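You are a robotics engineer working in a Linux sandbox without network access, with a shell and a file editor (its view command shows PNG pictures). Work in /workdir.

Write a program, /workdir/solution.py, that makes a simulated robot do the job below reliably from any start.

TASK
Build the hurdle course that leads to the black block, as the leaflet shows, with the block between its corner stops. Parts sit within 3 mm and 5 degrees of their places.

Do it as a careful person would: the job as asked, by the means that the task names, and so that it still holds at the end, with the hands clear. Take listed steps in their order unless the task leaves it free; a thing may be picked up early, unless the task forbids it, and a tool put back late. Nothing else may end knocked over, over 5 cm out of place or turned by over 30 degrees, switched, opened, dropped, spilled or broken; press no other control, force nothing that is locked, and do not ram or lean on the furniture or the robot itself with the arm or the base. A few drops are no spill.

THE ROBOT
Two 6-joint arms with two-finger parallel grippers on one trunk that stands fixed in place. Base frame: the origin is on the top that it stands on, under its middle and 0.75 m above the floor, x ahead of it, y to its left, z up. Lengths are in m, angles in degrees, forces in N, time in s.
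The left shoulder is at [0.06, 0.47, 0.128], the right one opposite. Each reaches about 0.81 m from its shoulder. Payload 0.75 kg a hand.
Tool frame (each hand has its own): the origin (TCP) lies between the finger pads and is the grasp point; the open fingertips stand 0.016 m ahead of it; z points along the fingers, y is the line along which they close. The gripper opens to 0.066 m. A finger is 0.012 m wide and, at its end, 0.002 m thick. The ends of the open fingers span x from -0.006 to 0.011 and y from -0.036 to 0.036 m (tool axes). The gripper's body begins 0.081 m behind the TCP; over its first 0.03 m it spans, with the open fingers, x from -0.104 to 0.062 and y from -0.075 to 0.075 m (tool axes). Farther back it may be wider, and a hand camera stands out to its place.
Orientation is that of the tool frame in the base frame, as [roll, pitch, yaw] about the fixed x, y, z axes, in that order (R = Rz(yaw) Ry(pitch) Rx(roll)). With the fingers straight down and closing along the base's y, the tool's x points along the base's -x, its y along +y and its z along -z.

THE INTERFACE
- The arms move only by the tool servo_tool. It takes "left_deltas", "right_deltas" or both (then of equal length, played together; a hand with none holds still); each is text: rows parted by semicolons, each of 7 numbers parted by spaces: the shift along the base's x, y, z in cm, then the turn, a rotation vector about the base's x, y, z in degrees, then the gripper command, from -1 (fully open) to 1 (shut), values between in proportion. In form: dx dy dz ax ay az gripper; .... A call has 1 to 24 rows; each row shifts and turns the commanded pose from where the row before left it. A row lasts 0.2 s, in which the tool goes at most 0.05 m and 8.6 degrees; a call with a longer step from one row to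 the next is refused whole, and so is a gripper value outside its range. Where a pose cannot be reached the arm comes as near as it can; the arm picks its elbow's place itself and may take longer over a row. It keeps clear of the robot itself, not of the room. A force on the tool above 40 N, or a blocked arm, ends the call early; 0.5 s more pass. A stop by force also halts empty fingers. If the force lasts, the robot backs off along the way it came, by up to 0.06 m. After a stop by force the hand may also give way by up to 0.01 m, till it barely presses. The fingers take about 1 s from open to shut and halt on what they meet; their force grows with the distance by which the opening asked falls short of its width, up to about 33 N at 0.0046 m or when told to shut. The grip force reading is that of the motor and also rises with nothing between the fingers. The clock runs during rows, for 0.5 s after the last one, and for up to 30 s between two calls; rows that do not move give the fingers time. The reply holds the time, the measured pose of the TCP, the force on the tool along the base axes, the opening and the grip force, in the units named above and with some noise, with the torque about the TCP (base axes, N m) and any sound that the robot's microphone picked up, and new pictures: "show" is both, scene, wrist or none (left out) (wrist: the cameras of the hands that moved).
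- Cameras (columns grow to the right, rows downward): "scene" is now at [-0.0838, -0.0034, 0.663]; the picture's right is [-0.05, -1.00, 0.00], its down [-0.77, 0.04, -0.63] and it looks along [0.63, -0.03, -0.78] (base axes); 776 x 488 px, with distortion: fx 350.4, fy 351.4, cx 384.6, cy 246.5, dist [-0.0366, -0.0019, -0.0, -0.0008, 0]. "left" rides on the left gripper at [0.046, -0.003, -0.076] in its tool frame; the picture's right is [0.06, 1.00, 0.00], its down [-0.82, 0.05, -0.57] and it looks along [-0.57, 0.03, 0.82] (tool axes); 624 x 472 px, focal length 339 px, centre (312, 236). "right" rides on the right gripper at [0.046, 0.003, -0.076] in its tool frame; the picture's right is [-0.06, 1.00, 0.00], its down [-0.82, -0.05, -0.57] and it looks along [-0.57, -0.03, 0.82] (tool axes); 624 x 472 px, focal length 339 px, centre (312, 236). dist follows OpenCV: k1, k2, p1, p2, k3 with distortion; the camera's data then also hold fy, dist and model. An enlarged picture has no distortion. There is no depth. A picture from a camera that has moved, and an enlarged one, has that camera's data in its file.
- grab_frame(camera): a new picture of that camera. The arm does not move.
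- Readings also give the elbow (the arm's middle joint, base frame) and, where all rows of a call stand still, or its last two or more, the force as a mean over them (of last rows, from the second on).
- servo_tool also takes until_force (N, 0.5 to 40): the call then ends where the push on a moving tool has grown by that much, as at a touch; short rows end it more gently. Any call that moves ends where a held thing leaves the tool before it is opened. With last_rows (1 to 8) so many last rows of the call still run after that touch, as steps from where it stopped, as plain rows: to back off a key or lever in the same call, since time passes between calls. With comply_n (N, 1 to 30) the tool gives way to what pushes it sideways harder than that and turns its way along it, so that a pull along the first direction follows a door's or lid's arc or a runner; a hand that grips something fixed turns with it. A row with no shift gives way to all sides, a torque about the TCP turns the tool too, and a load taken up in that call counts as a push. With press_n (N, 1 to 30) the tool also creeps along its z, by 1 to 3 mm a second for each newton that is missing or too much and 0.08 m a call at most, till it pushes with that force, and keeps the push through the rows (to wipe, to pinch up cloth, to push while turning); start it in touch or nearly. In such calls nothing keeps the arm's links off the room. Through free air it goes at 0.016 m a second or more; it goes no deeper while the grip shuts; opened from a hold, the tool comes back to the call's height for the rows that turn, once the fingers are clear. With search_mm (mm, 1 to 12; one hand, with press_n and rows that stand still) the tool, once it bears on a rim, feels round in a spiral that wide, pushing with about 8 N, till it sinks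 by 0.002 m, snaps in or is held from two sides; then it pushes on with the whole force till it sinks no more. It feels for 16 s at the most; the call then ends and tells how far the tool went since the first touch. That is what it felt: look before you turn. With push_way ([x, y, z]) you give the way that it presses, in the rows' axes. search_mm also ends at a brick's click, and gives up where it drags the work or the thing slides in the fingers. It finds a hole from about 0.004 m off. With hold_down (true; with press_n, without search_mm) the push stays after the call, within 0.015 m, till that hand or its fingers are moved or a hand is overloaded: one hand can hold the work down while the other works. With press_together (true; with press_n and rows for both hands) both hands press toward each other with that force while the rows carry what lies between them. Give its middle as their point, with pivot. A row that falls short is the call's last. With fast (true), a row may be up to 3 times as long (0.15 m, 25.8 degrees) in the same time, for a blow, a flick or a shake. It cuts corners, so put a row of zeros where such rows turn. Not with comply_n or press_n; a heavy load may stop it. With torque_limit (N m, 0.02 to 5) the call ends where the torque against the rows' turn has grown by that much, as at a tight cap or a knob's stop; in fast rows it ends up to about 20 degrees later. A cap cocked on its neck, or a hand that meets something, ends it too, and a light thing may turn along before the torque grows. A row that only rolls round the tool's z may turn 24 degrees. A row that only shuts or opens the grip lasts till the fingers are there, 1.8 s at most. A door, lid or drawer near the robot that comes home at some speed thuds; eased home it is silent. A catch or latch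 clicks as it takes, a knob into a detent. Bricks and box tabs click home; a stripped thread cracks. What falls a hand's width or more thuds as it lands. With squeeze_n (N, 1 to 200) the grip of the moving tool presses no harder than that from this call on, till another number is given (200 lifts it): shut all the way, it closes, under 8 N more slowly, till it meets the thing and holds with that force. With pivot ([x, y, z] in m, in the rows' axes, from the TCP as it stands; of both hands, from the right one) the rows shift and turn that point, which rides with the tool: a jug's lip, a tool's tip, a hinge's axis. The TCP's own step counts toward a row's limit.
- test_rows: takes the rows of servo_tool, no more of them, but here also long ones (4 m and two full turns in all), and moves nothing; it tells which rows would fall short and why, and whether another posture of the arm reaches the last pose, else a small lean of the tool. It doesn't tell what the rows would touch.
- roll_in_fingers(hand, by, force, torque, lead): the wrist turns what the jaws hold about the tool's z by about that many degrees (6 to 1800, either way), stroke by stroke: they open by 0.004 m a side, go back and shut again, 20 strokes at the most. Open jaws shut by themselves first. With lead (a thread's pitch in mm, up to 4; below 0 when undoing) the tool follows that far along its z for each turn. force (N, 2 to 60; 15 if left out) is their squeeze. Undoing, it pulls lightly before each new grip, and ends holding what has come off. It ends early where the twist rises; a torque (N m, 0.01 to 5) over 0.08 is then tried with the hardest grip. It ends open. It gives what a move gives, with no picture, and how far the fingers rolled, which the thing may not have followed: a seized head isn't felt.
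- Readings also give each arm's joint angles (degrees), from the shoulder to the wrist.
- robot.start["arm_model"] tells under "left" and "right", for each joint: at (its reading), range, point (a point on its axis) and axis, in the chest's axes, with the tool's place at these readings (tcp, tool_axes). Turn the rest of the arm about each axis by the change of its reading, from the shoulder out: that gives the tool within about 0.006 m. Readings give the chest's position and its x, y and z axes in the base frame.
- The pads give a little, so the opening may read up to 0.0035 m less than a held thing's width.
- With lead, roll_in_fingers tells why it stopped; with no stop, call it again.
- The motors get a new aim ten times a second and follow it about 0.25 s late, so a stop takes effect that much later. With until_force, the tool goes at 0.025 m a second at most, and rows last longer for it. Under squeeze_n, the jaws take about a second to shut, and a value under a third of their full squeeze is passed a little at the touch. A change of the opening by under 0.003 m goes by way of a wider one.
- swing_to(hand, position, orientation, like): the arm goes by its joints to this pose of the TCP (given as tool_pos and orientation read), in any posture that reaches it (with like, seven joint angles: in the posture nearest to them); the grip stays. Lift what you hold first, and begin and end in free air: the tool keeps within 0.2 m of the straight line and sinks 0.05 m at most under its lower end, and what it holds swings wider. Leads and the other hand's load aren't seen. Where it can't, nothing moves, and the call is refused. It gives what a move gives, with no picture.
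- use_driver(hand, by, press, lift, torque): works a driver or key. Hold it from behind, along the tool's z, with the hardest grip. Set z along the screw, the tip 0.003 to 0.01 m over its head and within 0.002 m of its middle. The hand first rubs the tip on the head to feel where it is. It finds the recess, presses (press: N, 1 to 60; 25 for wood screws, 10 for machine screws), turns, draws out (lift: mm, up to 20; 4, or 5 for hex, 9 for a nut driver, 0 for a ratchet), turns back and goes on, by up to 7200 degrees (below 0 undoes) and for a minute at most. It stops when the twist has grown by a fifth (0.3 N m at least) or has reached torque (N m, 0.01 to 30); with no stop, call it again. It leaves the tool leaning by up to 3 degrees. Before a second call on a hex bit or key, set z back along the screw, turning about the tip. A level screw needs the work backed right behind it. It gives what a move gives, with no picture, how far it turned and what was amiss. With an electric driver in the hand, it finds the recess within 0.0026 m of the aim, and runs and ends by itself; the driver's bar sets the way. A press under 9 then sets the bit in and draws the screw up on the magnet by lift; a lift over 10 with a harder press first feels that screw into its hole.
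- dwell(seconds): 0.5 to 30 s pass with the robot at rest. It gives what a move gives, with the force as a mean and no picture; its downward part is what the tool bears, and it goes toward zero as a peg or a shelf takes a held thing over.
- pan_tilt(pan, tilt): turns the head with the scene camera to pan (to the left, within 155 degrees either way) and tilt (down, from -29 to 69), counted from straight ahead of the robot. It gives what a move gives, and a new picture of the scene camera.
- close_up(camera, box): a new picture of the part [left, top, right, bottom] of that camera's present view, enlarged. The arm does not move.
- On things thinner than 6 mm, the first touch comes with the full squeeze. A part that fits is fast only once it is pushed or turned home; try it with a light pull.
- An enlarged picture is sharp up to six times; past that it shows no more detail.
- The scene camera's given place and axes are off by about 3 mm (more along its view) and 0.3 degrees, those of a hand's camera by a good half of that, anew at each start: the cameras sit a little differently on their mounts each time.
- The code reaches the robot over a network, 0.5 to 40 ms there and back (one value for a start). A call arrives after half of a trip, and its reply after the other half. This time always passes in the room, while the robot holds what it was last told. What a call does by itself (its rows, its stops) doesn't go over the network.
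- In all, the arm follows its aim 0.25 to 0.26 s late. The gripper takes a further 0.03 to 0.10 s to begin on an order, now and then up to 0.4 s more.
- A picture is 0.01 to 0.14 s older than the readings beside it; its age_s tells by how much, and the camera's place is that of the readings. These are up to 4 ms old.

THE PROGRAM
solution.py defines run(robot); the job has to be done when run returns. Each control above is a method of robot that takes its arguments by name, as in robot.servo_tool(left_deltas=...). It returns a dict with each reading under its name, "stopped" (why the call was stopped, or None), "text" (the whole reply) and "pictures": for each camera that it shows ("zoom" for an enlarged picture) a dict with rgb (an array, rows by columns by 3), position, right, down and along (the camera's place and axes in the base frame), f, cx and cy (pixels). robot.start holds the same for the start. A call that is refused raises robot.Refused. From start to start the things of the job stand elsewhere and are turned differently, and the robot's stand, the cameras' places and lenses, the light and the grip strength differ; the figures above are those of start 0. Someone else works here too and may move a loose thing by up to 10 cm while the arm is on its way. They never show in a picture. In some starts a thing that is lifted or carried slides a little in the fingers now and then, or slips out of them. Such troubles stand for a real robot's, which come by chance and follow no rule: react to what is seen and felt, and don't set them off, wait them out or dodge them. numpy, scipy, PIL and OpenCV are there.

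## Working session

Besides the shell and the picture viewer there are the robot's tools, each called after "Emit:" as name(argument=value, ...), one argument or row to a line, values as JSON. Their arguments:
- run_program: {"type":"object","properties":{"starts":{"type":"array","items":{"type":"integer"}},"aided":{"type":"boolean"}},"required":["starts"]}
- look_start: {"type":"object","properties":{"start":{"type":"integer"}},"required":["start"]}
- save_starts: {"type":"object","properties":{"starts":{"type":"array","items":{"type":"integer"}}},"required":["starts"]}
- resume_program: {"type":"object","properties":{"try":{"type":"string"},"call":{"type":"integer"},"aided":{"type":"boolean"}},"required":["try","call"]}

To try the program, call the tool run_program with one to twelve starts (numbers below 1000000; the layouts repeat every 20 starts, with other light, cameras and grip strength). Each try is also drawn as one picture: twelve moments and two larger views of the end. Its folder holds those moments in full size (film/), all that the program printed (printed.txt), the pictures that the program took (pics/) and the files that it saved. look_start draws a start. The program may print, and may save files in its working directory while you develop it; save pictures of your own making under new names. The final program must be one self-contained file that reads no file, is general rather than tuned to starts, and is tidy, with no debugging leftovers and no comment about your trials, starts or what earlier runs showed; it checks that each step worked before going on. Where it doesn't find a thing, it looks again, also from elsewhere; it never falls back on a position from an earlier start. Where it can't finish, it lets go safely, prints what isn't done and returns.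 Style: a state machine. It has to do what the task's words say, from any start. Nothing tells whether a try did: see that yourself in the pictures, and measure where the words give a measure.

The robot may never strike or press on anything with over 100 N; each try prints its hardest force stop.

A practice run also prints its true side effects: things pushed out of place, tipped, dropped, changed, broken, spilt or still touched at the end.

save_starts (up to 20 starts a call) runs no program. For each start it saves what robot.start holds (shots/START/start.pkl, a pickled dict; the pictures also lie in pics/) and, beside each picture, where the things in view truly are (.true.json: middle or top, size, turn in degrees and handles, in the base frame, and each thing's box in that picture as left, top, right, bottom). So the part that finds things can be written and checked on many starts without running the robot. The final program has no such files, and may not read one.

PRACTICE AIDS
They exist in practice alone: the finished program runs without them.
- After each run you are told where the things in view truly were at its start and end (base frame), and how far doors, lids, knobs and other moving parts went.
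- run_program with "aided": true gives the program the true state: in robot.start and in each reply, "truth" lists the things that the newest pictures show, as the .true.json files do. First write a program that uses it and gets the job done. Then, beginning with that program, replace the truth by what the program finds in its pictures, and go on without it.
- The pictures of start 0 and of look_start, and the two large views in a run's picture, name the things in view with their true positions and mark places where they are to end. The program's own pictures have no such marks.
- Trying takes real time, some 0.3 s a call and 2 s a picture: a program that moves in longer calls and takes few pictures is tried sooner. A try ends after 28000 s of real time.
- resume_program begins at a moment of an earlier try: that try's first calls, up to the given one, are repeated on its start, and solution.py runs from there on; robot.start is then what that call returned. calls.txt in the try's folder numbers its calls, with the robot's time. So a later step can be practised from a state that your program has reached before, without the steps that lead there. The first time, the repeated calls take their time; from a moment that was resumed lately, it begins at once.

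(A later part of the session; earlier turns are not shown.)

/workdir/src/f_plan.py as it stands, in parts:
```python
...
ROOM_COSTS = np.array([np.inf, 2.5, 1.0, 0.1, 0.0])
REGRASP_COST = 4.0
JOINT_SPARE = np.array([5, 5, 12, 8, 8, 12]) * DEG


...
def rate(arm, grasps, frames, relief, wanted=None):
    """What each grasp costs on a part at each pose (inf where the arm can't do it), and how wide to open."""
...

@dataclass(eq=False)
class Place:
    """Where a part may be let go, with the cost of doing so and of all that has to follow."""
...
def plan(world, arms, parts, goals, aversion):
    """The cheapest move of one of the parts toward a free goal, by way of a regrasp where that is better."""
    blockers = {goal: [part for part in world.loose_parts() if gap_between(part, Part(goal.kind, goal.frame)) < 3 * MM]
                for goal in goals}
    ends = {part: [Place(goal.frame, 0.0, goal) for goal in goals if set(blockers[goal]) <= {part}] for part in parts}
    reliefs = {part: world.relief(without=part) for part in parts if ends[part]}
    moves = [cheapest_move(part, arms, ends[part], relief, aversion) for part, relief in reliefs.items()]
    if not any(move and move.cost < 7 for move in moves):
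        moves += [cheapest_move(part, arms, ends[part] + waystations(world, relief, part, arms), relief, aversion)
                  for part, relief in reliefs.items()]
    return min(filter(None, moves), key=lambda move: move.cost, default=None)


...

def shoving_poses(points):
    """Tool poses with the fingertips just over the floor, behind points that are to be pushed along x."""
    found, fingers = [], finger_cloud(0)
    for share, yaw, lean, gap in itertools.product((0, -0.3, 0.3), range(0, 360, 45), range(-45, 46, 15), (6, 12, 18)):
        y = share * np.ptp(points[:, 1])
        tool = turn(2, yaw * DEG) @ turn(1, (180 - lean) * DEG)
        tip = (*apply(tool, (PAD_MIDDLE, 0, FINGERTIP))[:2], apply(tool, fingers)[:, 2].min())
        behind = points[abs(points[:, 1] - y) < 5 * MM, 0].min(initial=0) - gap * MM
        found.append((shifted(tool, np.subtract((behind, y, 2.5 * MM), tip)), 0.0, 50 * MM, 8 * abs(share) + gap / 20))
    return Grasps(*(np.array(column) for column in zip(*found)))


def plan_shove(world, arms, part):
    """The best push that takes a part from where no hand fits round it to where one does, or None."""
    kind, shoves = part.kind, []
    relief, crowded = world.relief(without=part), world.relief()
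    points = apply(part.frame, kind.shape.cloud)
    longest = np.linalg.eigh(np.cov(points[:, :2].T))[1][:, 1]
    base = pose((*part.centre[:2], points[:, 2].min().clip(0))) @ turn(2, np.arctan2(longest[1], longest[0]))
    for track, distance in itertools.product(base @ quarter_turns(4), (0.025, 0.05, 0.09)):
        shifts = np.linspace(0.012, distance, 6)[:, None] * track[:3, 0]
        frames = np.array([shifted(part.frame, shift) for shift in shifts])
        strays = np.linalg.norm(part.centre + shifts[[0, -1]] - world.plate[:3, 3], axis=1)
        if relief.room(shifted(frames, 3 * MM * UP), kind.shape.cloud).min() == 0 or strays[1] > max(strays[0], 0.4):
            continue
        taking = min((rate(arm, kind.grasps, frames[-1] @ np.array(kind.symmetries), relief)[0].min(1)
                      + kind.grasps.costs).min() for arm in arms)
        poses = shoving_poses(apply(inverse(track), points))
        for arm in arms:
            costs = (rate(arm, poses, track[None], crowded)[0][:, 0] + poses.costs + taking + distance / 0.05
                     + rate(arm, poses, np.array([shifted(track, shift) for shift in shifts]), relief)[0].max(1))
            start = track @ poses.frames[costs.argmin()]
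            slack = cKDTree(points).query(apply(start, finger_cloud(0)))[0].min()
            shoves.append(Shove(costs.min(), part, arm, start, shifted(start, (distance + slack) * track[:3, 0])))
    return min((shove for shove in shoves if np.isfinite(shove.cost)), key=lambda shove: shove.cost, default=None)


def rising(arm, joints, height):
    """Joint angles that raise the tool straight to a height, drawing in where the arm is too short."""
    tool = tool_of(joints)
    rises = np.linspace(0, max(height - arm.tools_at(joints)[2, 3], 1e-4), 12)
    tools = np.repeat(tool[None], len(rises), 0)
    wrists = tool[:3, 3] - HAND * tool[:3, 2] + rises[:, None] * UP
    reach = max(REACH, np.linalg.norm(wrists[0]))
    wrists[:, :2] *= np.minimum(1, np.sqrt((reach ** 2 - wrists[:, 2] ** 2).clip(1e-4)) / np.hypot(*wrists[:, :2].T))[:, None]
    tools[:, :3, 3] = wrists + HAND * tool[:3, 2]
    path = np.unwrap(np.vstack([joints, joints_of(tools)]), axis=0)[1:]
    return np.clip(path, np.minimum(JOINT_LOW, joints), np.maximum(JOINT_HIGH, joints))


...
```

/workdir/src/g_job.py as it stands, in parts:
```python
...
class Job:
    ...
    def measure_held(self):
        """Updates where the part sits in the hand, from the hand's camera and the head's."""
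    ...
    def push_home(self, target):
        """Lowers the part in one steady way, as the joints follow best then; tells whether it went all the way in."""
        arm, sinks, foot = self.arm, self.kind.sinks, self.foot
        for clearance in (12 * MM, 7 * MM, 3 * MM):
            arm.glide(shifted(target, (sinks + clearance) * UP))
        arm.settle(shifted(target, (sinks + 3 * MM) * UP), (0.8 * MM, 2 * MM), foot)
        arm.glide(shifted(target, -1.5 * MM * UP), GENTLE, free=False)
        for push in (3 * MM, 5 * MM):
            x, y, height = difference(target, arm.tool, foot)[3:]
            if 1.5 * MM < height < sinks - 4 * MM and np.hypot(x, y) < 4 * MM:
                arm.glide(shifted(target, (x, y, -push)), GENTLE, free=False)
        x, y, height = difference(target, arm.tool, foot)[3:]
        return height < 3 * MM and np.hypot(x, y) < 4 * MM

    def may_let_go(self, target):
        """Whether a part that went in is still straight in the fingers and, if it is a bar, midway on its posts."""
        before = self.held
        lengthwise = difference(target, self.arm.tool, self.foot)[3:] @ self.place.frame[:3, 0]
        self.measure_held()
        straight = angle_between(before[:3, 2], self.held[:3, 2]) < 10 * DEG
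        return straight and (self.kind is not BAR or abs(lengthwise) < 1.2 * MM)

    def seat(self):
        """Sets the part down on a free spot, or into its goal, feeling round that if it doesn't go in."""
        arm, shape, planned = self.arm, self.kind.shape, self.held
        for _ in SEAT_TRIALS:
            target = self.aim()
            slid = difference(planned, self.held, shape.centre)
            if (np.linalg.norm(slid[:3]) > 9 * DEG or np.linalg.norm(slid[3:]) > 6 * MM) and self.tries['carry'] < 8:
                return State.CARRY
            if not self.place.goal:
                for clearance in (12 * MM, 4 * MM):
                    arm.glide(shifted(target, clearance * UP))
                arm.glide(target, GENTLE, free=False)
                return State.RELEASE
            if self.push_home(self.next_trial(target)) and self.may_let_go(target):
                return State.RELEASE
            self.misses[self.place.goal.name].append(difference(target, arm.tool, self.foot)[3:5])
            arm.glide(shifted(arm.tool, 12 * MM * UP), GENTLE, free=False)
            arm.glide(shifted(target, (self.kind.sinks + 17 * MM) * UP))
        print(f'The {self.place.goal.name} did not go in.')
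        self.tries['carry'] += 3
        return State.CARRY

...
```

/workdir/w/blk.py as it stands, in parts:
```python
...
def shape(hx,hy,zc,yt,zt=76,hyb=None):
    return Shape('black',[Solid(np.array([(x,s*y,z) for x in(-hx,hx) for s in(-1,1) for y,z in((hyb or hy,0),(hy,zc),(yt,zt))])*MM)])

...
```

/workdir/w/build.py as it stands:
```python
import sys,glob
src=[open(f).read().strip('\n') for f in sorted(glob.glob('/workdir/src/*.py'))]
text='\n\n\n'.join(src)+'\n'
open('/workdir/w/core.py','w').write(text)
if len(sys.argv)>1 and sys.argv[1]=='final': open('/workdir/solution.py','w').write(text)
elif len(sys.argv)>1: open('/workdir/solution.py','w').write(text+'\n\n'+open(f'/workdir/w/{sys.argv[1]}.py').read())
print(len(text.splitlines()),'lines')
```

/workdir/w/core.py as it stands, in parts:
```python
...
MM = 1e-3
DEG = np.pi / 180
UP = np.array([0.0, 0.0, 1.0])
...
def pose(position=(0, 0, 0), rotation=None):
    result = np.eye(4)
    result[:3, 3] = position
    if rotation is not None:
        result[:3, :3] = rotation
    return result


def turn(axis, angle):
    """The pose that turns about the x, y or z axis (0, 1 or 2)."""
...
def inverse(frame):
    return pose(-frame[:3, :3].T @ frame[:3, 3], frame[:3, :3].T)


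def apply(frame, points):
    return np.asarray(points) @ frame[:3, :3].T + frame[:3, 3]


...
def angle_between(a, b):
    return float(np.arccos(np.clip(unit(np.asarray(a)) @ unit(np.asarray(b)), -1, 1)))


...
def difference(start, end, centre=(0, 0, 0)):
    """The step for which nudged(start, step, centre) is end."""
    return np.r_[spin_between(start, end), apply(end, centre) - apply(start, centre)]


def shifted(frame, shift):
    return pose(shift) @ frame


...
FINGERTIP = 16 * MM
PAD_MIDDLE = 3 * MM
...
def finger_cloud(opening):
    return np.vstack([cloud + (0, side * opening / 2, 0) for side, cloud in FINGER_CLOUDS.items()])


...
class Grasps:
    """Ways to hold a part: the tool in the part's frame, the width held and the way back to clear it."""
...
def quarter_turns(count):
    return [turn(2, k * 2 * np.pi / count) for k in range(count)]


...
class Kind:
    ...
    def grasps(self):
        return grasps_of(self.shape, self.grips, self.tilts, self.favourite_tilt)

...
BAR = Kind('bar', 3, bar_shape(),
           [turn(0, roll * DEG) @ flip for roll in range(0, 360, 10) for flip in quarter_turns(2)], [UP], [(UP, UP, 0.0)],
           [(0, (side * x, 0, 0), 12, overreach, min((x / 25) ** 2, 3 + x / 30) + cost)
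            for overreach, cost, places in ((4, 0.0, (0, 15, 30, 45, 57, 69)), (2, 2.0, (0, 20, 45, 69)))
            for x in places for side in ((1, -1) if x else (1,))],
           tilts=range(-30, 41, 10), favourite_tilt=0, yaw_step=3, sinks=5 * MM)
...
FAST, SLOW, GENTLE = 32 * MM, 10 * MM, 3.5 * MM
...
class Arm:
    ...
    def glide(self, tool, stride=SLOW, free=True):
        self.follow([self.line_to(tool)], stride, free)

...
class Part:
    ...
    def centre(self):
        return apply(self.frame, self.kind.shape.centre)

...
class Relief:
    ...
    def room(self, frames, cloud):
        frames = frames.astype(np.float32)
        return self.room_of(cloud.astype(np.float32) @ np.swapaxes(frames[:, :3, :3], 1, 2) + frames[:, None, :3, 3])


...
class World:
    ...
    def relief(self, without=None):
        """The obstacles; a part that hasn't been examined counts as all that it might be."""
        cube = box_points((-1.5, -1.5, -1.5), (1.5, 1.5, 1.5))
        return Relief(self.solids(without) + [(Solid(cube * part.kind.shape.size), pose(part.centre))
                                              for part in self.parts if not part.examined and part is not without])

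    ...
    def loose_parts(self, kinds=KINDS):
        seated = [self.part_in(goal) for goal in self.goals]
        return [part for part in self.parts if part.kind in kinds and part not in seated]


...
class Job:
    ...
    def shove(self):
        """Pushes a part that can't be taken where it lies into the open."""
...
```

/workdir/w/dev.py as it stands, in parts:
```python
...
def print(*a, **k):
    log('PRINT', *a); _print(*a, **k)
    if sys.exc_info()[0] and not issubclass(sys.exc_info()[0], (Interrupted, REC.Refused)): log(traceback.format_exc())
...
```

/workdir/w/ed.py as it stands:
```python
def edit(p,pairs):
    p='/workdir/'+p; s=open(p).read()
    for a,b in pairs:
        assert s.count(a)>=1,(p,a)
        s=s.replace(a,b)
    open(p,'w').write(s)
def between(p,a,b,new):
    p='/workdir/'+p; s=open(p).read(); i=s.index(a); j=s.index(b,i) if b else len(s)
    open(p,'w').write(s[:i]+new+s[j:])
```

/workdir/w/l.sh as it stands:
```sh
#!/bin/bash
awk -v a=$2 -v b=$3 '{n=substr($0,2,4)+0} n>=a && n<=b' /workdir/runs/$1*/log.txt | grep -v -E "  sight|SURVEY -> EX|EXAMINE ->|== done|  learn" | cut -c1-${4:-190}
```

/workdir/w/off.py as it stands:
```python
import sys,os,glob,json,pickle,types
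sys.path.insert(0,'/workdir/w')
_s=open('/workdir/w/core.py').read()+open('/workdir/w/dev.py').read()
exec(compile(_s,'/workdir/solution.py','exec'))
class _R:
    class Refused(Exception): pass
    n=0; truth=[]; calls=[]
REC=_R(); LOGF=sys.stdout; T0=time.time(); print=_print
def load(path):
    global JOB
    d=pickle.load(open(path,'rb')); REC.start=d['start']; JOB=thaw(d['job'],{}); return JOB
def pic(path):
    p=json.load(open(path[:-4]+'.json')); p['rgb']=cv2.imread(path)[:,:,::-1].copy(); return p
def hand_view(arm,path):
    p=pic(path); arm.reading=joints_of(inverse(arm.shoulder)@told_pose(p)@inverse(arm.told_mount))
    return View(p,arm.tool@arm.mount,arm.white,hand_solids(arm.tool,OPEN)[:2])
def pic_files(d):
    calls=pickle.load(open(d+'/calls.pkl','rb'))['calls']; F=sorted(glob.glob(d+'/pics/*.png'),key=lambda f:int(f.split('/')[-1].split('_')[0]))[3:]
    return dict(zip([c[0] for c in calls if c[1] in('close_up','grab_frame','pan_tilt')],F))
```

```bash
cd /workdir && cat w/dev.py
```

```text
# ======== development harness (not part of the final program)
import pickle, time, os, sys, traceback, json
np.set_printoptions(precision=2, suppress=True, linewidth=200)
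CFG = json.load(open('/workdir/w/cfg.json'))
LOGF = None
def log(*w):
    LOGF.write('[%4d %4.0f] ' % (REC.n, time.time() - T0) + ' '.join('%.2f' % x if isinstance(x, (float, np.floating)) else str(x) for x in w) + '\n'); LOGF.flush()
def fmt(d): return 'rot%s mm%s' % (np.round(d[:3] / DEG, 1), np.round(d[3:] / MM, 1))
class Rec:
    def __init__(s, robot):
        s.robot, s.Refused, s.start, s.n, s.truth, s.calls = robot, robot.Refused, robot.start, 0, [], []
    def __getattr__(s, name):
        f = getattr(s.robot, name)
        def call(**k):
            r = f(**k); s.n += 1
            if r.get('truth'): s.truth = r['truth']
            s.calls.append((s.n, name, k, {a: b for a, b in r.items() if a != 'pictures'}))
            if r.get('stopped'): log('STOPPED', r['stopped'])
            if 'sound' in r.get('text', '').lower(): log('SOUND', [l for l in r['text'].split('\n') if 'sound' in l.lower()])
            return r
        return call
SHARED = {'racks': RACKS, 'body': HAND_BODY, 'peg': [PEG]}
CLASSES = (Job, World, Arm, Part, Move, Place, Goal, View, Solid, Grasps, Fit)
def freeze(o, memo):
    if o is REC: return ('@robot',)
    if isinstance(o, Kind): return ('@kind', o.name)
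    if isinstance(o, State): return ('@state', o.name)
    if isinstance(o, Solid):
        for n, L in SHARED.items():
            for i, x in enumerate(L):
                if x is o: return ('@solid', n, i)
    if isinstance(o, CLASSES):
        if id(o) not in memo:
            memo[id(o)] = d = {'@cls': type(o).__name__}
            for k, v in o.__dict__.items():
                if isinstance(o, View) and k in ('maps', 'grey'): v = {}
                if isinstance(o, View) and k == 'grey': continue
                if isinstance(o, View) and k == 'rgb': v = cv2.imencode('.jpg', (v * 128).clip(0, 255).astype('u1'), [cv2.IMWRITE_JPEG_QUALITY, 97, cv2.IMWRITE_JPEG_SAMPLING_FACTOR, cv2.IMWRITE_JPEG_SAMPLING_FACTOR_444])[1]
                d[k] = freeze(v, memo)
        return memo[id(o)]
    if isinstance(o, (Counter, defaultdict)): return o
    if isinstance(o, (list, tuple, set)): return type(o)(freeze(x, memo) for x in o)
    if isinstance(o, dict): return {k: freeze(v, memo) for k, v in o.items()}
    return o
def thaw(o, memo):
    if isinstance(o, tuple) and o and isinstance(o[0], str) and o[0].startswith('@'):
        return REC if o[0] == '@robot' else next(k for k in KINDS if k.name == o[1]) if o[0] == '@kind' else State[o[1]] if o[0] == '@state' else SHARED[o[1]][o[2]]
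    if isinstance(o, dict) and '@cls' in o:
        if id(o) not in memo:
            memo[id(o)] = x = object.__new__(globals()[o['@cls']])
            for k, v in o.items():
                if k != '@cls': x.__dict__[k] = thaw(v, memo)
            if o['@cls'] == 'View': x.rgb = (x.rgb if x.rgb.ndim == 3 else cv2.imdecode(x.rgb, 1)).astype('f4') / 128
        return memo[id(o)]
    if isinstance(o, (Counter, defaultdict)): return o
    if isinstance(o, (list, tuple, set)): return type(o)(thaw(x, memo) for x in o)
    if isinstance(o, dict): return {k: thaw(v, memo) for k, v in o.items()}
    return o
def draw_fit(name, shape, frame, views):
    ims = []
    for v in views:
        im = (np.sqrt(v.rgb[:, :, ::-1].clip(0)) * 220).clip(0, 255).astype('u1').copy()
        pts, _ = shape.outline(apply(inverse(frame), v.eye), max(1.0 * MM, shape.size / 40)); P = apply(frame, pts); ok = v.shows(P)
        for u, k in zip(v.project(P).clip(-9e3, 9e3), ok): cv2.circle(im, (int(u[0] * 16), int(u[1] * 16)), 18, (0, 255, 0) if k else (255, 0, 255), -1, cv2.LINE_AA, 4)
        ims.append(cv2.resize(im, None, fx=400 / im.shape[0], fy=400 / im.shape[0], interpolation=cv2.INTER_AREA)[:400])
    cv2.imwrite('dbg/%04d_%s.jpg' % (REC.n, name), np.hstack(ims))
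def truth_gap(kind, frame, job):
    T = [t for t in REC.truth if 'centre' in t and t['name'].split()[-1] == kind.name.split()[-1]]
    if not T: return ''
    off = np.r_[job.world.plate[:2, 3] - (np.round((job.world.plate[:2, 3] - [.03, 0]) / .05) * .05 + [.03, 0]), 0]
    c = apply(frame, kind.shape.centre) - off; t = min(T, key=lambda t: np.linalg.norm(c - t['centre']))
    return 'truth e=%s tilt %.0f/%s yaw %.1f/%s' % (np.round((c - t['centre']) / MM, 1), angle_between(frame[:3, 2], UP) / DEG, t['tilt'], np.arctan2(frame[1, 0], frame[0, 0]) / DEG, t['yaw'])
_fit_part = fit_part
LASTFIT = {}
def fit_part(shape, guess, views, *a, **k):
    f = _fit_part(shape, guess, views, *a, **k); LASTFIT['views'] = views; LASTFIT['fit'] = f
    return f
def wrap(cls, name):
    def deco(g):
        old = getattr(cls, name)
        setattr(cls, name, lambda self, *a, **k: g(self, old, *a, **k))
    return deco
@wrap(Job, 'push_home')
def _(s, old, target):
    k = len(MOVES); n = REC.n; ok = old(s, target); foot = apply(s.held, (0, 0, -PEG_LENGTH if PEG in s.kind.shape.solids else 0))
    log('  push', ok, ' '.join(('' if m[5] else '*') + str((difference(target, m[8], foot)[3:] / MM).round(1)).replace('  ', ' ') for m in MOVES[k:])); return ok
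@wrap(Job, 'check')
def _(s, old, arm, part, goal):
    before = part.frame; old(s, arm, part, goal); f = LASTFIT['seated']
    log('  check', goal.name, f.match, f.hits, fmt(difference(before, f.frame, part.kind.shape.centre)))
    draw_fit('chk', part.kind.shape, f.frame, LASTFIT['views'])
@wrap(Arm, 'learn')
def _(s, old, sighting):
    d = difference(s.tool @ s.mount, sighting.frame); old(s, sighting)
    log('  learn', s.side, sighting.count, sighting.match, 'before', fmt(d), 'after', fmt(difference(s.tool @ s.mount, sighting.frame)))
@wrap(Arm, 'follow')
def _(s, old, legs, stride, free=True):
    try: old(s, legs, stride, free)
    finally:
        r = REC.calls[-1][3]; end = np.atleast_2d(legs[-1])[-1]
        MOVES.append((REC.n, s.side, s.reading.copy(), s.way.copy(), None if s.command is None else joints_of(inverse(s.shoulder) @ s.command), free, stride, end - s.joints, s.tool))
        if CFG.get('moves'): log('    move', s.side[0], 'str%.0f' % (stride / MM), 'miss', fmt(difference(s.tools_at(end), s.tool)), 'F', np.array(r.get(s.side + '_wrist_force')), 'w', s.opening / MM)
MOVES = []
@wrap(World, 'remeasure')
def _(s, old, part, view):
    before = part.frame; LASTFIT['again'] = A = []; ok = old(s, part, view); f = next((x[1] for x in A if x[1].frame is part.frame), A[0][1])
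    log('  remeasure', part.kind.name, ok, f.matches, f.hits, 'merits', np.sort([x[0] for x in A])[::-1][:3], fmt(difference(before, part.frame, part.kind.shape.centre)), truth_gap(part.kind, part.frame, JOB))
    draw_fit('pre', part.kind.shape, part.frame, [view] + ([part.view] if part.view else [])); return ok
@wrap(Job, 'measure_held')
def _(s, old, *a):
    before = s.held; old(s, *a); f = LASTFIT['held']
    log('  held', f.matches, f.hits, fmt(difference(before, s.held, s.kind.shape.centre)), 'w', s.arm.opening / MM, truth_gap(s.kind, s.arm.tool @ s.held, s))
    draw_fit('held', s.kind.shape, s.held, LASTFIT['views'])
_fit_again, _fit_alike = fit_again, fit_alike
def fit_again(*a):
    r = _fit_again(*a); LASTFIT.setdefault('again', []).append(r); return r
def fit_alike(*a):
    f = LASTFIT['alike'] = _fit_alike(*a)
    return f
@wrap(World, 'fit_seated')
def _(s, old, part, view, sigma):
    f = LASTFIT['seated'] = old(s, part, view, sigma)
    if JOB.state is not State.RELEASE: log('  verify', part.kind.shape.colour, f.match, f.counts, fmt(difference(part.frame, f.frame, part.kind.shape.centre)))
    return f
_fit_held = fit_held
def fit_held(*a):
    LASTFIT['held'] = _fit_held(*a); return LASTFIT['held']
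_sight_plate = sight_plate
def sight_plate(views, plate, *a, **k):
    g = _sight_plate(views, plate, *a, **k)
    if JOB.state is not State.CALIBRATE or g.match < 0.7: log('  sight', g.count, g.match, fmt(difference(views[0].frame, g.frame)))
    return g
_print = print
def print(*a, **k):
    log('PRINT', *a); _print(*a, **k)
    if sys.exc_info()[0] and not issubclass(sys.exc_info()[0], (Interrupted, REC.Refused)): log(traceback.format_exc())
def run(robot):
    global REC, LOGF, T0, JOB
    os.makedirs('dbg', exist_ok=True); os.makedirs('st', exist_ok=True); LOGF = open('log.txt', 'w'); T0 = time.time(); REC = Rec(robot)
    if CFG.get('resume'):
        d = pickle.load(open(CFG['resume'], 'rb')); REC.start = d['start']; REC.n = d['n']; JOB = thaw(d['job'], {}); JOB.__dict__.setdefault('misses', defaultdict(list))
    else: JOB = Job(REC)
    steps = 0
    try:
        while JOB.state is not State.DONE:
            st = JOB.state
            if st in (State.CHOOSE, State.CARRY, State.SEAT) and CFG.get('save', 1):
                pickle.dump(dict(job=freeze(JOB, {}), start=REC.start, n=REC.n), open('st/%04d_%s.pkl' % (REC.n, st.name), 'wb'))
            if st is State.CHOOSE:
                done = sum(bool(JOB.world.part_in(g)) for g in JOB.world.goals); log('== done', done, 'known', len(JOB.world.parts))
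                if done >= CFG.get('until', 99): break
            if 'hook' in globals() and hook(JOB): break
            JOB.state = JOB.step()
            m = JOB.move; note = ''
            if st in (State.CHOOSE, State.INSPECT) and m: note = '%s %s cost %.1f w%.0f open %.0f lean %.0f at %s' % (m.part.kind.name, m.arm.side, m.cost, m.part.kind.grasps.widths[m.grasp] / MM, m.opening / MM, angle_between(m.tool[:3, 2], -UP) / DEG, np.round(m.tool[:3, 3] / MM))
            if st is State.CARRY and JOB.place: note = '%s lean %.0f' % (JOB.place.goal.name if JOB.place.goal else 'spot %s' % np.round(JOB.place.frame[:3, 3] / MM), angle_between(JOB.arm.tool[:3, 2], -UP) / DEG)
            log(st.name, '->', JOB.state.name, note)
            if st is State.SET_UP:
                pickle.dump(dict(job=freeze(JOB, {}), start=REC.start, n=REC.n), open('st/%04d_%s.pkl' % (REC.n, JOB.state.name), 'wb'))
                if CFG.get('setup_only'): break
            if time.time() - T0 > CFG.get('seconds', 3000): break
        for g in JOB.world.goals:
            if not JOB.world.part_in(g) and JOB.state is State.DONE: print('Not done:', g.name)
    except Exception:
        log(traceback.format_exc()); raise
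    finally:
        pickle.dump(dict(moves=MOVES, calls=REC.calls), open('calls.pkl', 'wb'))
```

```bash
cd /workdir && w/l.sh 019_start75 644 705 210 | cut -c1-210; ls runs/019_start75/dbg | tail -5
```

```text
[ 644  959] GRASP -> CARRY 
[ 646  961]   held [0.86 1.  ] [42 76] rot[ 0.  -0.5  0. ] mm[-0.7  1.1  0.9] w 10.50 truth e=[4.8 0.4 0. ] tilt 4/11 yaw 61.3/152.0
[ 648  967] CARRY -> SEAT bar on the yellow posts lean 23
[ 650  969]   held [0.88 0.97] [44 39] rot[ 0.  -0.1  0. ] mm[0.1 0.  0.1] w 10.50 truth e=[-0.5  1.  -0.2] tilt 21/10 yaw -179.5/-90.0
[ 658  978]   push True [ 1.3 2.4 15.9] [ 1.6 0.3 11.3] [-0.5 0.9 5.2] [ 1.2 3.1 14.2] [-0.5 -0.8 5.8] [1.7 2.6 9.3] *[-2.  1.3 0.2]
[ 660  980]   held [0.86 0.98] [43 40] rot[-0.  -0.1 -0.1] mm[-0. -0.  0.] w 10.50 truth e=[-0.3  1.   0.6] tilt 20/9 yaw -179.3/-90.0
[ 664  984]   held [0.88 0.98] [44 40] rot[0.  0.1 0.1] mm[ 0.1  0.1 -0.2] w 10.50 truth e=[-0.2  0.1  0.5] tilt 20/9 yaw -179.3/-90.0
[ 672  991]   push True [-0.2 -0.9 16.4] [-1.2 -0.6 14.1] [ 0.7 -1.4 7.3] [-1. -1.  4.7] [-0.6 -1.4 5.8] [0. 0.2 8.9] *[ 0.4 2.3 -0.1]
[ 674  993]   held [0.8  0.98] [40 42] rot[-0.  -0.1 -0.2] mm[-0.1 -0.1  0.1] w 10.50 truth e=[-0.6  0.4  0.6] tilt 20/9 yaw -179.5/-90.0
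[ 674  993] SEAT -> RELEASE 
[ 679  999]   check bar on the yellow posts 0.89 [57] rot[ 0.  -0.1  0. ] mm[ 0.8  0.8 -0.4]
[ 679  999] RELEASE -> SURVEY 
[ 685 1008] CHOOSE -> INSPECT bar right cost 6.4 w12 open 19 lean 3 at [ 336. -133.   26.]
[ 689 1015]   remeasure bar True [0.95] [59] merits [2.1] rot[ 0.4 -4.  -2.7] mm[-0.8  3.  -3.1] truth e=[2.6 0.7 1.9] tilt 1/56 yaw 5.7/95.0
[ 689 1015] INSPECT -> CHOOSE bar right cost 6.4 w12 open 19 lean 3 at [ 336. -133.   26.]
[ 689 1089] CHOOSE -> SEARCH 
[ 693 1110]   remeasure bar True [0.96] [80] merits [2.43] rot[-0.1  1.1 -0.1] mm[-0.3  0.3 -1.3] truth e=[2.3 1.  0.6] tilt 0/56 yaw 5.5/95.0
[ 693 1110] SEARCH -> EXAMINE 
[ 693 1178] CHOOSE -> SHOVE 
[ 693 1178] SHOVE -> SEARCH 
[ 695 1198]   remeasure bar True [0.97] [75] merits [2.39] rot[ 0.  -0.  -0.1] mm[-0.2 -0.2 -0.2] truth e=[2.  0.8 0.4] tilt 0/56 yaw 5.4/95.0
[ 695 1198] SEARCH -> EXAMINE 
[ 695 1274] CHOOSE -> SHOVE 
[ 695 1274] SHOVE -> SEARCH 
[ 697 1287]   remeasure bar True [0.93] [82] merits [2.41] rot[-0.   0.   0.1] mm[ 0.3 -0.1  0.1] truth e=[2.3 0.6 0.5] tilt 0/56 yaw 5.5/95.0
[ 697 1287] SEARCH -> EXAMINE 
[ 697 1366] CHOOSE -> SHOVE 
[ 697 1366] SHOVE -> SEARCH 
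[ 699 1379]   remeasure bar True [0.96] [78] merits [2.36] rot[-0.   0.1  0. ] mm[-0.1  0.4 -0.1] truth e=[2.2 1.  0.4] tilt 0/56 yaw 5.5/95.0
[ 699 1379] SEARCH -> EXAMINE 
[ 699 1456] CHOOSE -> SHOVE 
[ 699 1456] SHOVE -> SEARCH 
[ 701 1470]   remeasure bar True [0.98] [81] merits [2.46] rot[ 0.  -0.2 -0.1] mm[-0.2 -0.4  0. ] truth e=[2.  0.6 0.4] tilt 0/56 yaw 5.4/95.0
[ 701 1470] SEARCH -> EXAMINE 
[ 701 1470] CHOOSE -> FINISH 
[ 703 1473] FINISH -> DONE 
[ 703 1473] PRINT Not done: bar on the blue posts
0693_pre.jpg
0695_pre.jpg
0697_pre.jpg
0699_pre.jpg
0701_pre.jpg
```

View /workdir/runs/019_start75/dbg/0701_pre.jpg

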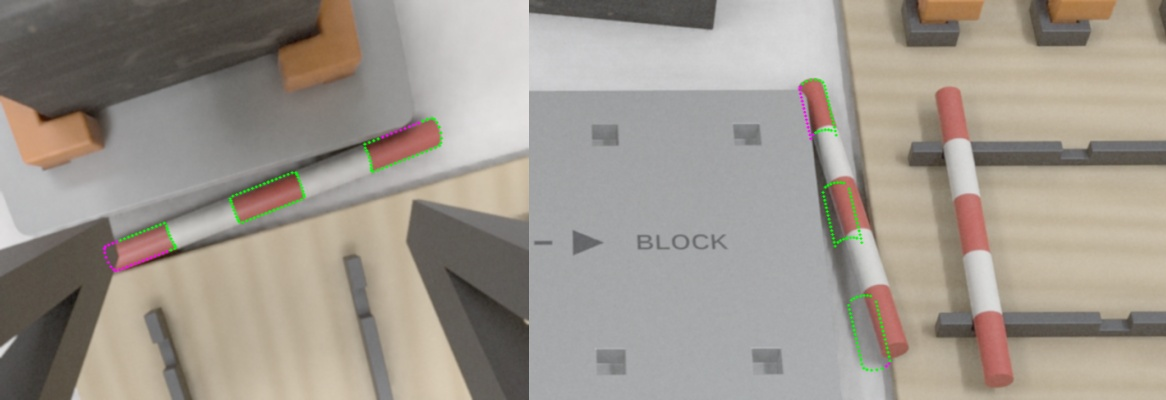

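```bash
cd /workdir && cat > w/t26.py <<'E'
exec(open('/workdir/w/off.py').read())
J=load(sys.argv[1]); W=J.world
R=W.relief(); c=W.loose_parts()[0].centre
i,j=((c[:2]-R.CORNER)/MM).astype(int)
h=R.heights[i-200:i+200,j-200:j+200].astype(float)*0.1
im=cv2.applyColorMap((np.sqrt(h/130).clip(0,1)*255).astype('u1'),cv2.COLORMAP_TURBO)[::-1,::-1]
cv2.imwrite('/tmp/rel.png',cv2.resize(im,None,fx=2,fy=2,interpolation=cv2.INTER_NEAREST))
print(W.plate[:3,3],np.arctan2(W.plate[1,0],W.plate[0,0])/DEG)
E
python w/t26.py runs/019_start75/st/0693_CHOOSE.pkl; grep -n "bar" runs/019_start75/log.txt | head -20 | cut -c1-200
```

```text
[0.33 0.06 0.  ] 0.39810255034719333
29:[  88  170]   remeasure bar True [0.99 0.94] [107  98] merits [2.65 2.65 2.65] rot[-0.2  0.1 -0.2] mm[0.2 0.3 0.2] truth e=[3.8 0.7 1. ] tilt 3/11 yaw 61.2/151.0
35:[  99  197]   remeasure bar True [0.94 0.94] [93 92] merits [2.58 2.58 2.58] rot[ 0. -0. -0.] mm[0.2 0.3 0.6] truth e=[1.9 0.2 0.8] tilt 0/5 yaw 0.4/-90.0
36:[ 100  199]   remeasure bar True [0.92 0.95] [92 84] merits [2.61 2.59 2.58] rot[-0.   0.1 -0. ] mm[0.4 0.2 0.4] truth e=[1.3 0.7 1. ] tilt 3/14 yaw 8.4/99.0
297:[ 600  899] CHOOSE -> INSPECT bar right cost 3.3 w12 open 28 lean 0 at [ 344. -180.   33.]
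298:[ 603  905]   remeasure bar True [0.97 0.94] [64 92] merits [2.23] rot[ 0.  -0.1  0.1] mm[-1.4 -0.6 -0.9] truth e=[ 2.5  0.6 -0.2] tilt 0/9 yaw 0.4/-90.0
299:[ 603  906] INSPECT -> GRASP bar right cost 3.3 w12 open 28 lean 0 at [ 343. -180.   32.]
302:[ 613  920] CARRY -> SEAT bar on the green posts lean 40
310:[ 629  936]   check bar on the green posts 0.97 [56] rot[ 0.  -0.1 -0.5] mm[-0.8  0.3 -0.5]
315:[ 635  947] CHOOSE -> INSPECT bar right cost 1.3 w12 open 28 lean 7 at [ 333. -462.   23.]
316:[ 638  952]   remeasure bar True [0.97 0.94] [61 96] merits [2.18] rot[ 0.4 -0.2  0.5] mm[-0.1 -0.2  0.9] truth e=[4.7 0.5 1.9] tilt 4/11 yaw 61.6/152.0
317:[ 638  954] INSPECT -> GRASP bar right cost 1.3 w12 open 28 lean 6 at [ 333. -462.   24.]
320:[ 648  967] CARRY -> SEAT bar on the yellow posts lean 23
332:[ 679  999]   check bar on the yellow posts 0.89 [57] rot[ 0.  -0.1  0. ] mm[ 0.8  0.8 -0.4]
337:[ 685 1008] CHOOSE -> INSPECT bar right cost 6.4 w12 open 19 lean 3 at [ 336. -133.   26.]
338:[ 689 1015]   remeasure bar True [0.95] [59] merits [2.1] rot[ 0.4 -4.  -2.7] mm[-0.8  3.  -3.1] truth e=[2.6 0.7 1.9] tilt 1/56 yaw 5.7/95.0
339:[ 689 1015] INSPECT -> CHOOSE bar right cost 6.4 w12 open 19 lean 3 at [ 336. -133.   26.]
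342:[ 693 1110]   remeasure bar True [0.96] [80] merits [2.43] rot[-0.1  1.1 -0.1] mm[-0.3  0.3 -1.3] truth e=[2.3 1.  0.6] tilt 0/56 yaw 5.5/95.0
348:[ 695 1198]   remeasure bar True [0.97] [75] merits [2.39] rot[ 0.  -0.  -0.1] mm[-0.2 -0.2 -0.2] truth e=[2.  0.8 0.4] tilt 0/56 yaw 5.4/95.0
354:[ 697 1287]   remeasure bar True [0.93] [82] merits [2.41] rot[-0.   0.   0.1] mm[ 0.3 -0.1  0.1] truth e=[2.3 0.6 0.5] tilt 0/56 yaw 5.5/95.0
360:[ 699 1379]   remeasure bar True [0.96] [78] merits [2.36] rot[-0.   0.1  0. ] mm[-0.1  0.4 -0.1] truth e=[2.2 1.  0.4] tilt 0/56 yaw 5.5/95.0
```

View /tmp/rel.png

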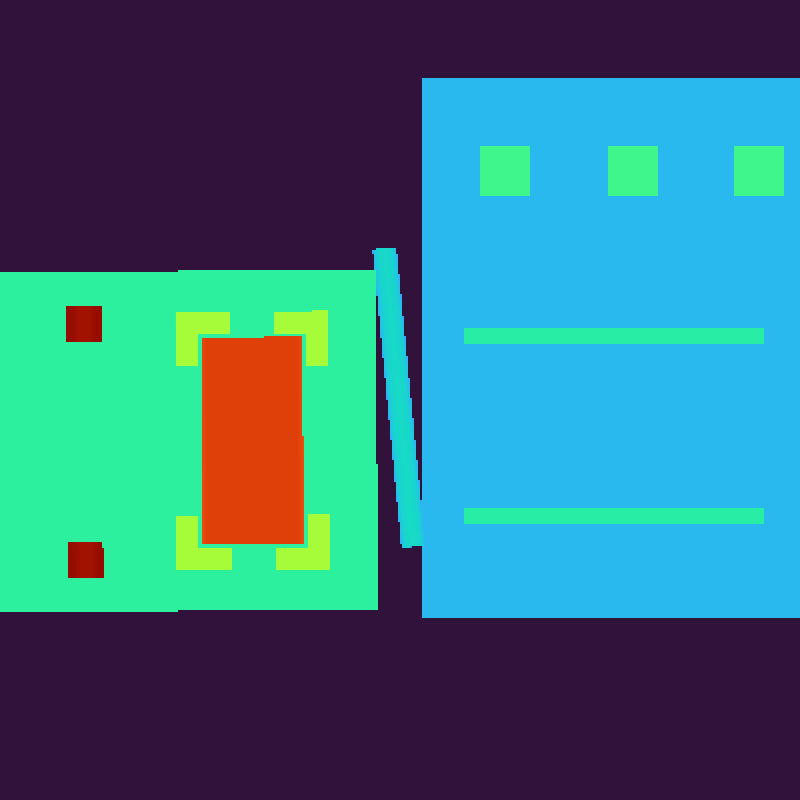

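```bash
cd /workdir && cat > /tmp/e.py <<'E'
import sys; sys.path.insert(0,'/workdir/w')
from ed import *
between('src/f_plan.py','def shoving_poses','def rising','''def shoving_poses(points):
    """Tool poses with the shut fingertips low behind points that are to be pushed along x."""
    tools, spots = [], []
    for yaw, lean, roll in itertools.product(range(0, 360, 45), range(-45, 46, 15), (0, -20, 20)):
        tool = turn(2, yaw * DEG) @ turn(1, (180 - lean) * DEG) @ turn(0, roll * DEG)
        tip = (*apply(tool, (PAD_MIDDLE, 0, FINGERTIP))[:2], apply(tool, finger_cloud(0))[:, 2].min())
        tools.append(shifted(tool, np.negative(tip)))
    for share, gap, height in itertools.product((0, -0.3, 0.3), (7, 13, 19), (2.5, 5.5)):
        y = share * np.ptp(points[:, 1])
        behind = points[abs(points[:, 1] - y) < 5 * MM, 0].min(initial=0) - gap * MM
        spots.append((pose((behind, y, height * MM)), 5 * abs(share) + gap / 20 + height / 5))
    found = [(spot @ tool, SHUT, 50 * MM, cost) for spot, cost in spots for tool in tools]
    return Grasps(*(np.array(column) for column in zip(*found)))


def plan_shove(world, arms, part):
    """The best push that takes a part from where no hand fits round it to where one does, or None.
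    The part may graze what stands beside its way, as that only steers it."""
    kind, shoves = part.kind, []
    relief, crowded = world.relief(without=part), world.relief()
    points = apply(part.frame, kind.shape.cloud)
    longest = np.linalg.eigh(np.cov(points[:, :2].T))[1][:, 1]
    base = pose((*part.centre[:2], points[:, 2].min().clip(0))) @ turn(2, np.arctan2(longest[1], longest[0]))
    for track in base @ quarter_turns(4):
        body = apply(inverse(track), points)
        poses = shoving_poses(body)
        starts = {arm: rate(arm, poses, track[None], crowded)[0][:, 0] + poses.costs for arm in arms}
        for distance in (0.025, 0.05, 0.09):
            way = np.array([track @ pose((x, 0, 0)) for x in np.linspace(0.012, distance, 6)])
            grazes, blocked = (relief.room(shifted(way, 3 * MM * UP), body * (1, width, 1)).min() == 0
                               for width in (1, 0.1))
            strays = np.linalg.norm(way[[0, -1], :3, 3] - world.plate[:3, 3], axis=1)
            if blocked or strays[1] > max(strays[0], 0.4):
                continue
            ends = way[-1] @ inverse(track) @ part.frame @ np.array(kind.symmetries)
            taking = min((rate(arm, kind.grasps, ends, relief)[0].min(1) + kind.grasps.costs).min() for arm in arms)
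            for arm, costs in starts.items():
                costs = costs + rate(arm, poses, way, relief, costs < costs.min() + 4)[0].max(1)
                start = track @ poses.frames[costs.argmin()]
                slack = cKDTree(points).query(apply(start, finger_cloud(0)))[0].min()
                shoves.append(Shove(costs.min() + taking + distance / 0.05 + 3 * grazes, part, arm, start,
                                    shifted(start, (distance + slack) * track[:3, 0])))
    return min((shove for shove in shoves if np.isfinite(shove.cost)), key=lambda shove: shove.cost, default=None)


''')
edit('src/f_plan.py',[("REGRASP_COST = 4.0\n","REGRASP_COST = 4.0\nSHUT = -4 * MM\n")])
E
python /tmp/e.py && python w/build.py dev && cat > w/t23.py <<'E'
exec(open('/workdir/w/off.py').read())
J=load(sys.argv[1]); world=W=J.world; arms=J.arms
_S=Shove
def Shove(*a):
    s=_S(*a); print('  cand',round(s.cost,1),s.arm.side,s.start[:3,3]/MM,(s.end[:3,3]-s.start[:3,3])/MM,'x',s.start[:3,0],'z',s.start[:3,2]) if np.isfinite(s.cost) else None; return s
for part in W.loose_parts()[:int(sys.argv[2]) if len(sys.argv)>2 else 9]:
    t=time.time(); s=plan_shove(W,J.arms,part)
    print(part.kind.name,part.centre/MM,s and (s.cost,s.arm.side,s.start[:3,3]/MM,s.end[:3,3]/MM,s.start[:3,0],s.start[:3,2]),time.time()-t)
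E
python w/t23.py runs/019_start75/st/0693_CHOOSE.pkl
```

```text
2325 lines
bar [ 356.77 -125.95    6.56] None 3.1307597160339355
```

```bash
cd /workdir && cat > w/t27.py <<'E'
exec(open('/workdir/w/off.py').read())
J=load(sys.argv[1]); world=W=J.world; arms=J.arms
part=W.loose_parts()[0]; kind=part.kind
relief, crowded = world.relief(without=part), world.relief()
points = apply(part.frame, kind.shape.cloud)
longest = np.linalg.eigh(np.cov(points[:, :2].T))[1][:, 1]
base = pose((*part.centre[:2], points[:, 2].min().clip(0))) @ turn(2, np.arctan2(longest[1], longest[0]))
for track in (base @ quarter_turns(4))[::2]:
    body = apply(inverse(track), points); poses = shoving_poses(body)
    st={arm: rate(arm, poses, track[None], crowded)[0][:, 0] + poses.costs for arm in arms}
    print(track[:3,0],track[:3,3],[(np.isfinite(c).sum(),c.min()) for c in st.values()])
    for distance in (0.025, 0.05, 0.09):
        way = np.array([track @ pose((x, 0, 0)) for x in np.linspace(0.012, distance, 6)])
        print(distance,[relief.room(shifted(way, 3 * MM * UP), body * (1, width, 1))/MM for width in (1,0.1)],[np.isfinite(rate(arm, poses, way, relief, np.isfinite(c))[0]).sum(0) for arm,c in st.items()])
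E
python w/t27.py runs/019_start75/st/0693_CHOOSE.pkl
```

```text
[-1.   -0.09  0.  ] [ 0.36 -0.13  0.  ] [(np.int64(0), np.float64(inf)), (np.int64(591), np.float64(1.5583221655809014))]
0.025 [array([0., 0., 0., 0., 0., 0.]), array([1.5, 1.5, 1.5, 1.5, 0. , 0. ])] [array([0, 0, 0, 0, 0, 0]), array([491, 439, 372, 277, 212, 155])]
0.05 [array([0., 0., 0., 0., 0., 0.]), array([1.5, 1.5, 0. , 0. , 0. , 0. ])] [array([0, 0, 0, 0, 0, 0]), array([491, 280, 135, 102, 113, 130])]
0.09 [array([0., 0., 0., 0., 0., 0.]), array([1.5, 0. , 0. , 0. , 0. , 0. ])] [array([0, 0, 0, 0, 0, 0]), array([491, 134, 119, 134, 132, 136])]
[1.   0.09 0.  ] [ 0.36 -0.13  0.  ] [(np.int64(0), np.float64(inf)), (np.int64(0), np.float64(inf))]
0.025 [array([0., 0., 0., 0., 0., 0.]), array([3., 3., 3., 3., 3., 3.])] [array([0, 0, 0, 0, 0, 0]), array([0, 0, 0, 0, 0, 0])]
0.05 [array([0., 0., 0., 0., 0., 0.]), array([3., 3., 3., 3., 3., 3.])] [array([0, 0, 0, 0, 0, 0]), array([0, 0, 0, 0, 0, 0])]
0.09 [array([0., 0., 0., 0., 0., 0.]), array([3., 3., 3., 3., 3., 3.])] [array([0, 0, 0, 0, 0, 0]), array([0, 0, 0, 0, 0, 0])]
```

```bash
cd /workdir && cat > /tmp/e.py <<'E'
import sys; sys.path.insert(0,'/workdir/w')
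from ed import *
edit('src/f_plan.py',[("""    for track in base @ quarter_turns(4):
        body =""","""    for heading, skew in itertools.product(range(0, 360, 90), (0, -7, 7)):
        track = base @ turn(2, (heading + skew) * DEG)
        body ="""),("itertools.product((0, -0.3, 0.3), (7, 13, 19), (2.5, 5.5)):\n        y = share * np.ptp(points[:, 1])\n        behind = points[abs(points[:, 1] - y) < 5 * MM, 0].min(initial=0) - gap * MM\n",
"itertools.product((0, -0.3, 0.3), (7, 13, 19), (2.5, 5.5)):\n        y = rear[:, 1].mean() + share * np.ptp(rear[:, 1])\n        behind = points[abs(points[:, 1] - y) < 5 * MM, 0].min(initial=0) - gap * MM\n"),
("    tools, spots = [], []\n","    tools, spots, rear = [], [], points[points[:, 0] < points[:, 0].min() + 20 * MM]\n"),
("distance / 0.05 + 3 * grazes, part","distance / 0.05 + 3 * grazes + abs(skew) / 7, part")])
E
python /tmp/e.py && python w/build.py dev && python w/t23.py runs/019_start75/st/0693_CHOOSE.pkl
```

```text
2326 lines
  cand 21.6 right [ 444.81 -129.83   23.93] [-59.68   1.66   0.  ] x [-0.02 -0.87 -0.5 ] z [ 0.01  0.5  -0.87]
  cand 15.7 right [ 444.81 -129.83   23.93] [-99.67   2.77   0.  ] x [-0.02 -0.87 -0.5 ] z [ 0.01  0.5  -0.87]
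  cand 19.8 right [ 262.37 -134.78   21.66] [38.41 -1.07  0.  ] x [0.03 0.97 0.26] z [ 0.01  0.26 -0.97]
  cand 21.3 right [ 262.37 -134.78   21.66] [63.4  -1.76  0.  ] x [0.03 0.97 0.26] z [ 0.01  0.26 -0.97]
  cand 26.4 right [ 271.57 -127.99   21.82] [95.6  -2.66  0.  ] x [-1.    0.03 -0.  ] z [ 0. -0. -1.]
bar [ 356.77 -125.95    6.56] (np.float64(15.70525113786395), 'right', array([ 444.81, -129.83,   23.93]), array([ 345.14, -127.06,   23.93]), array([-0.02, -0.87, -0.5 ]), array([ 0.01,  0.5 , -0.87])) 5.626127243041992
```

```bash
cd /workdir && cat > /tmp/e.py <<'E'
import sys; sys.path.insert(0,'/workdir/w')
from ed import *
edit('src/f_plan.py',[("""            ends = way[-1] @ inverse(track) @ part.frame @ np.array(kind.symmetries)
            taking = min((rate(arm, kind.grasps, ends, relief)[0].min(1) + kind.grasps.costs).min() for arm in arms)
""","""            taking = taking_cost(arms, kind, way[-1] @ inverse(track) @ part.frame, relief)
"""),
("""@dataclass(eq=False)
class Place:""",'''def taking_cost(arms, kind, frame, relief):
    """The cost of the best grasp on a part at a pose (inf where there is none)."""
    frames = frame @ np.array(kind.symmetries)
    return min((rate(arm, kind.grasps, frames, relief)[0].min(1) + kind.grasps.costs).min() for arm in arms)


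@dataclass(eq=False)
class Place:'''),
("""                  for part, relief in reliefs.items()]
    return min(filter""","""                  for part, relief in reliefs.items() if np.isfinite(taking_cost(arms, part.kind, part.frame, relief))]
    return min(filter""")])
between('src/g_job.py','''        for push in (3 * MM, 5 * MM):''','''    def seat(self):''','''        x, y, height = difference(target, arm.tool, foot)[3:]
        if np.hypot(x, y) > 4.5 * MM:
            return False
        for push in (3 * MM, 5 * MM):
            if 1.5 * MM < height < sinks - 3 * MM:
                arm.glide(shifted(target, (x / 2, y / 2, -push)), GENTLE, free=False)
                height = difference(target, arm.tool, foot)[5]
        return height < max(3 * MM, sinks / 2)

    def may_let_go(self, target):
        """Whether a part that went in hasn't given way in the fingers and, if it is a bar, is midway on its posts."""
        arm, before = self.arm, self.held
        lengthwise = difference(target, arm.tool, self.foot)[3:] @ self.place.frame[:3, 0]
        self.measure_held()
        height = difference(target @ before, arm.tool @ self.held, self.kind.shape.centre)[5]
        firm = angle_between(before[:3, 2], self.held[:3, 2]) < 10 * DEG and height < max(4 * MM, self.kind.sinks * 0.6)
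        return firm and (self.kind is not BAR or abs(lengthwise) < 1.2 * MM)

''')
E
python /tmp/e.py && python w/build.py dev && echo '{"moves":1,"resume":"/workdir/runs/019_start75/st/0693_CHOOSE.pkl"}' > w/cfg.json
```

```text
2334 lines
```

Emit:
resume_program(
  try="019_start75",
  call=693,
  aided=true,
)

```text
start 75: the program ran to its end; ended at 1135 s after 92 calls; force stops 0; side effects: none; picture: runs/020_start75/film.png
truly, at the start (base frame, m): corner stop middle [0.468, -0.193, 0.023], turned -90.0 degrees; corner stop middle [0.468, -0.256, 0.023], turned -90.0 degrees; corner stop middle [0.468, -0.32, 0.023], turned -90.0 degrees; block middle [0.497, -0.033, 0.038], turned -7.0 degrees; hurdle post middle [0.458, 0.493, 0.067], turned -89.0 degrees; hurdle post middle [0.388, 0.491, 0.067], turned -88.0 degrees; striped bar middle [0.335, -0.185, 0.02], turned -90.0 degrees; hurdle post middle [0.461, 0.408, 0.053], turned -88.0 degrees; hurdle post middle [0.391, 0.406, 0.053], turned -88.0 degrees; striped bar middle [0.352, -0.135, 0.01], turned 99.0 degrees; hurdle post middle [0.495, 0.174, 0.03], turned -94.0 degrees; hurdle post middle [0.333, 0.499, 0.038], turned -45.0 degrees; striped bar middle [0.326, -0.466, 0.01], turned 151.0 degrees; start cone middle [0.366, -0.349, 0.031], turned -135.0 degrees; course plate middle [0.33, 0.05, 0.009], turned -90.0 degrees; course parts board middle [0.376, 0.405, 0.01], turned -88.0 degrees
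truly, at the end (base frame, m): corner stop middle [0.381, -0.033, 0.021], turned 178.0 degrees; corner stop middle [0.279, -0.033, 0.021], turned -89.0 degrees; corner stop middle [0.279, -0.082, 0.021], turned 0.0 degrees; corner stop middle [0.381, -0.082, 0.021], turned 90.0 degrees; block middle [0.33, -0.056, 0.056], turned -90.0 degrees; hurdle post middle [0.271, 0.026, 0.065], turned -90.0 degrees; hurdle post middle [0.389, 0.026, 0.065], turned -90.0 degrees; striped bar middle [0.329, 0.146, 0.068], turned -90.0 degrees; hurdle post middle [0.389, 0.086, 0.051], turned -90.0 degrees; hurdle post middle [0.271, 0.086, 0.051], turned -90.0 degrees; striped bar middle [0.331, 0.026, 0.124], turned 90.0 degrees; hurdle post middle [0.389, 0.146, 0.037], turned -90.0 degrees; hurdle post middle [0.271, 0.146, 0.037], turned -90.0 degrees; striped bar middle [0.331, 0.086, 0.096], turned -90.0 degrees; start cone middle [0.33, 0.192, 0.03], turned -180.0 degrees
truly, parts that move: cardboard flap turns from 0 (shut) to 150 (open) degrees: -0 at the start, -0 to -0 on the way, -0 at the end
```

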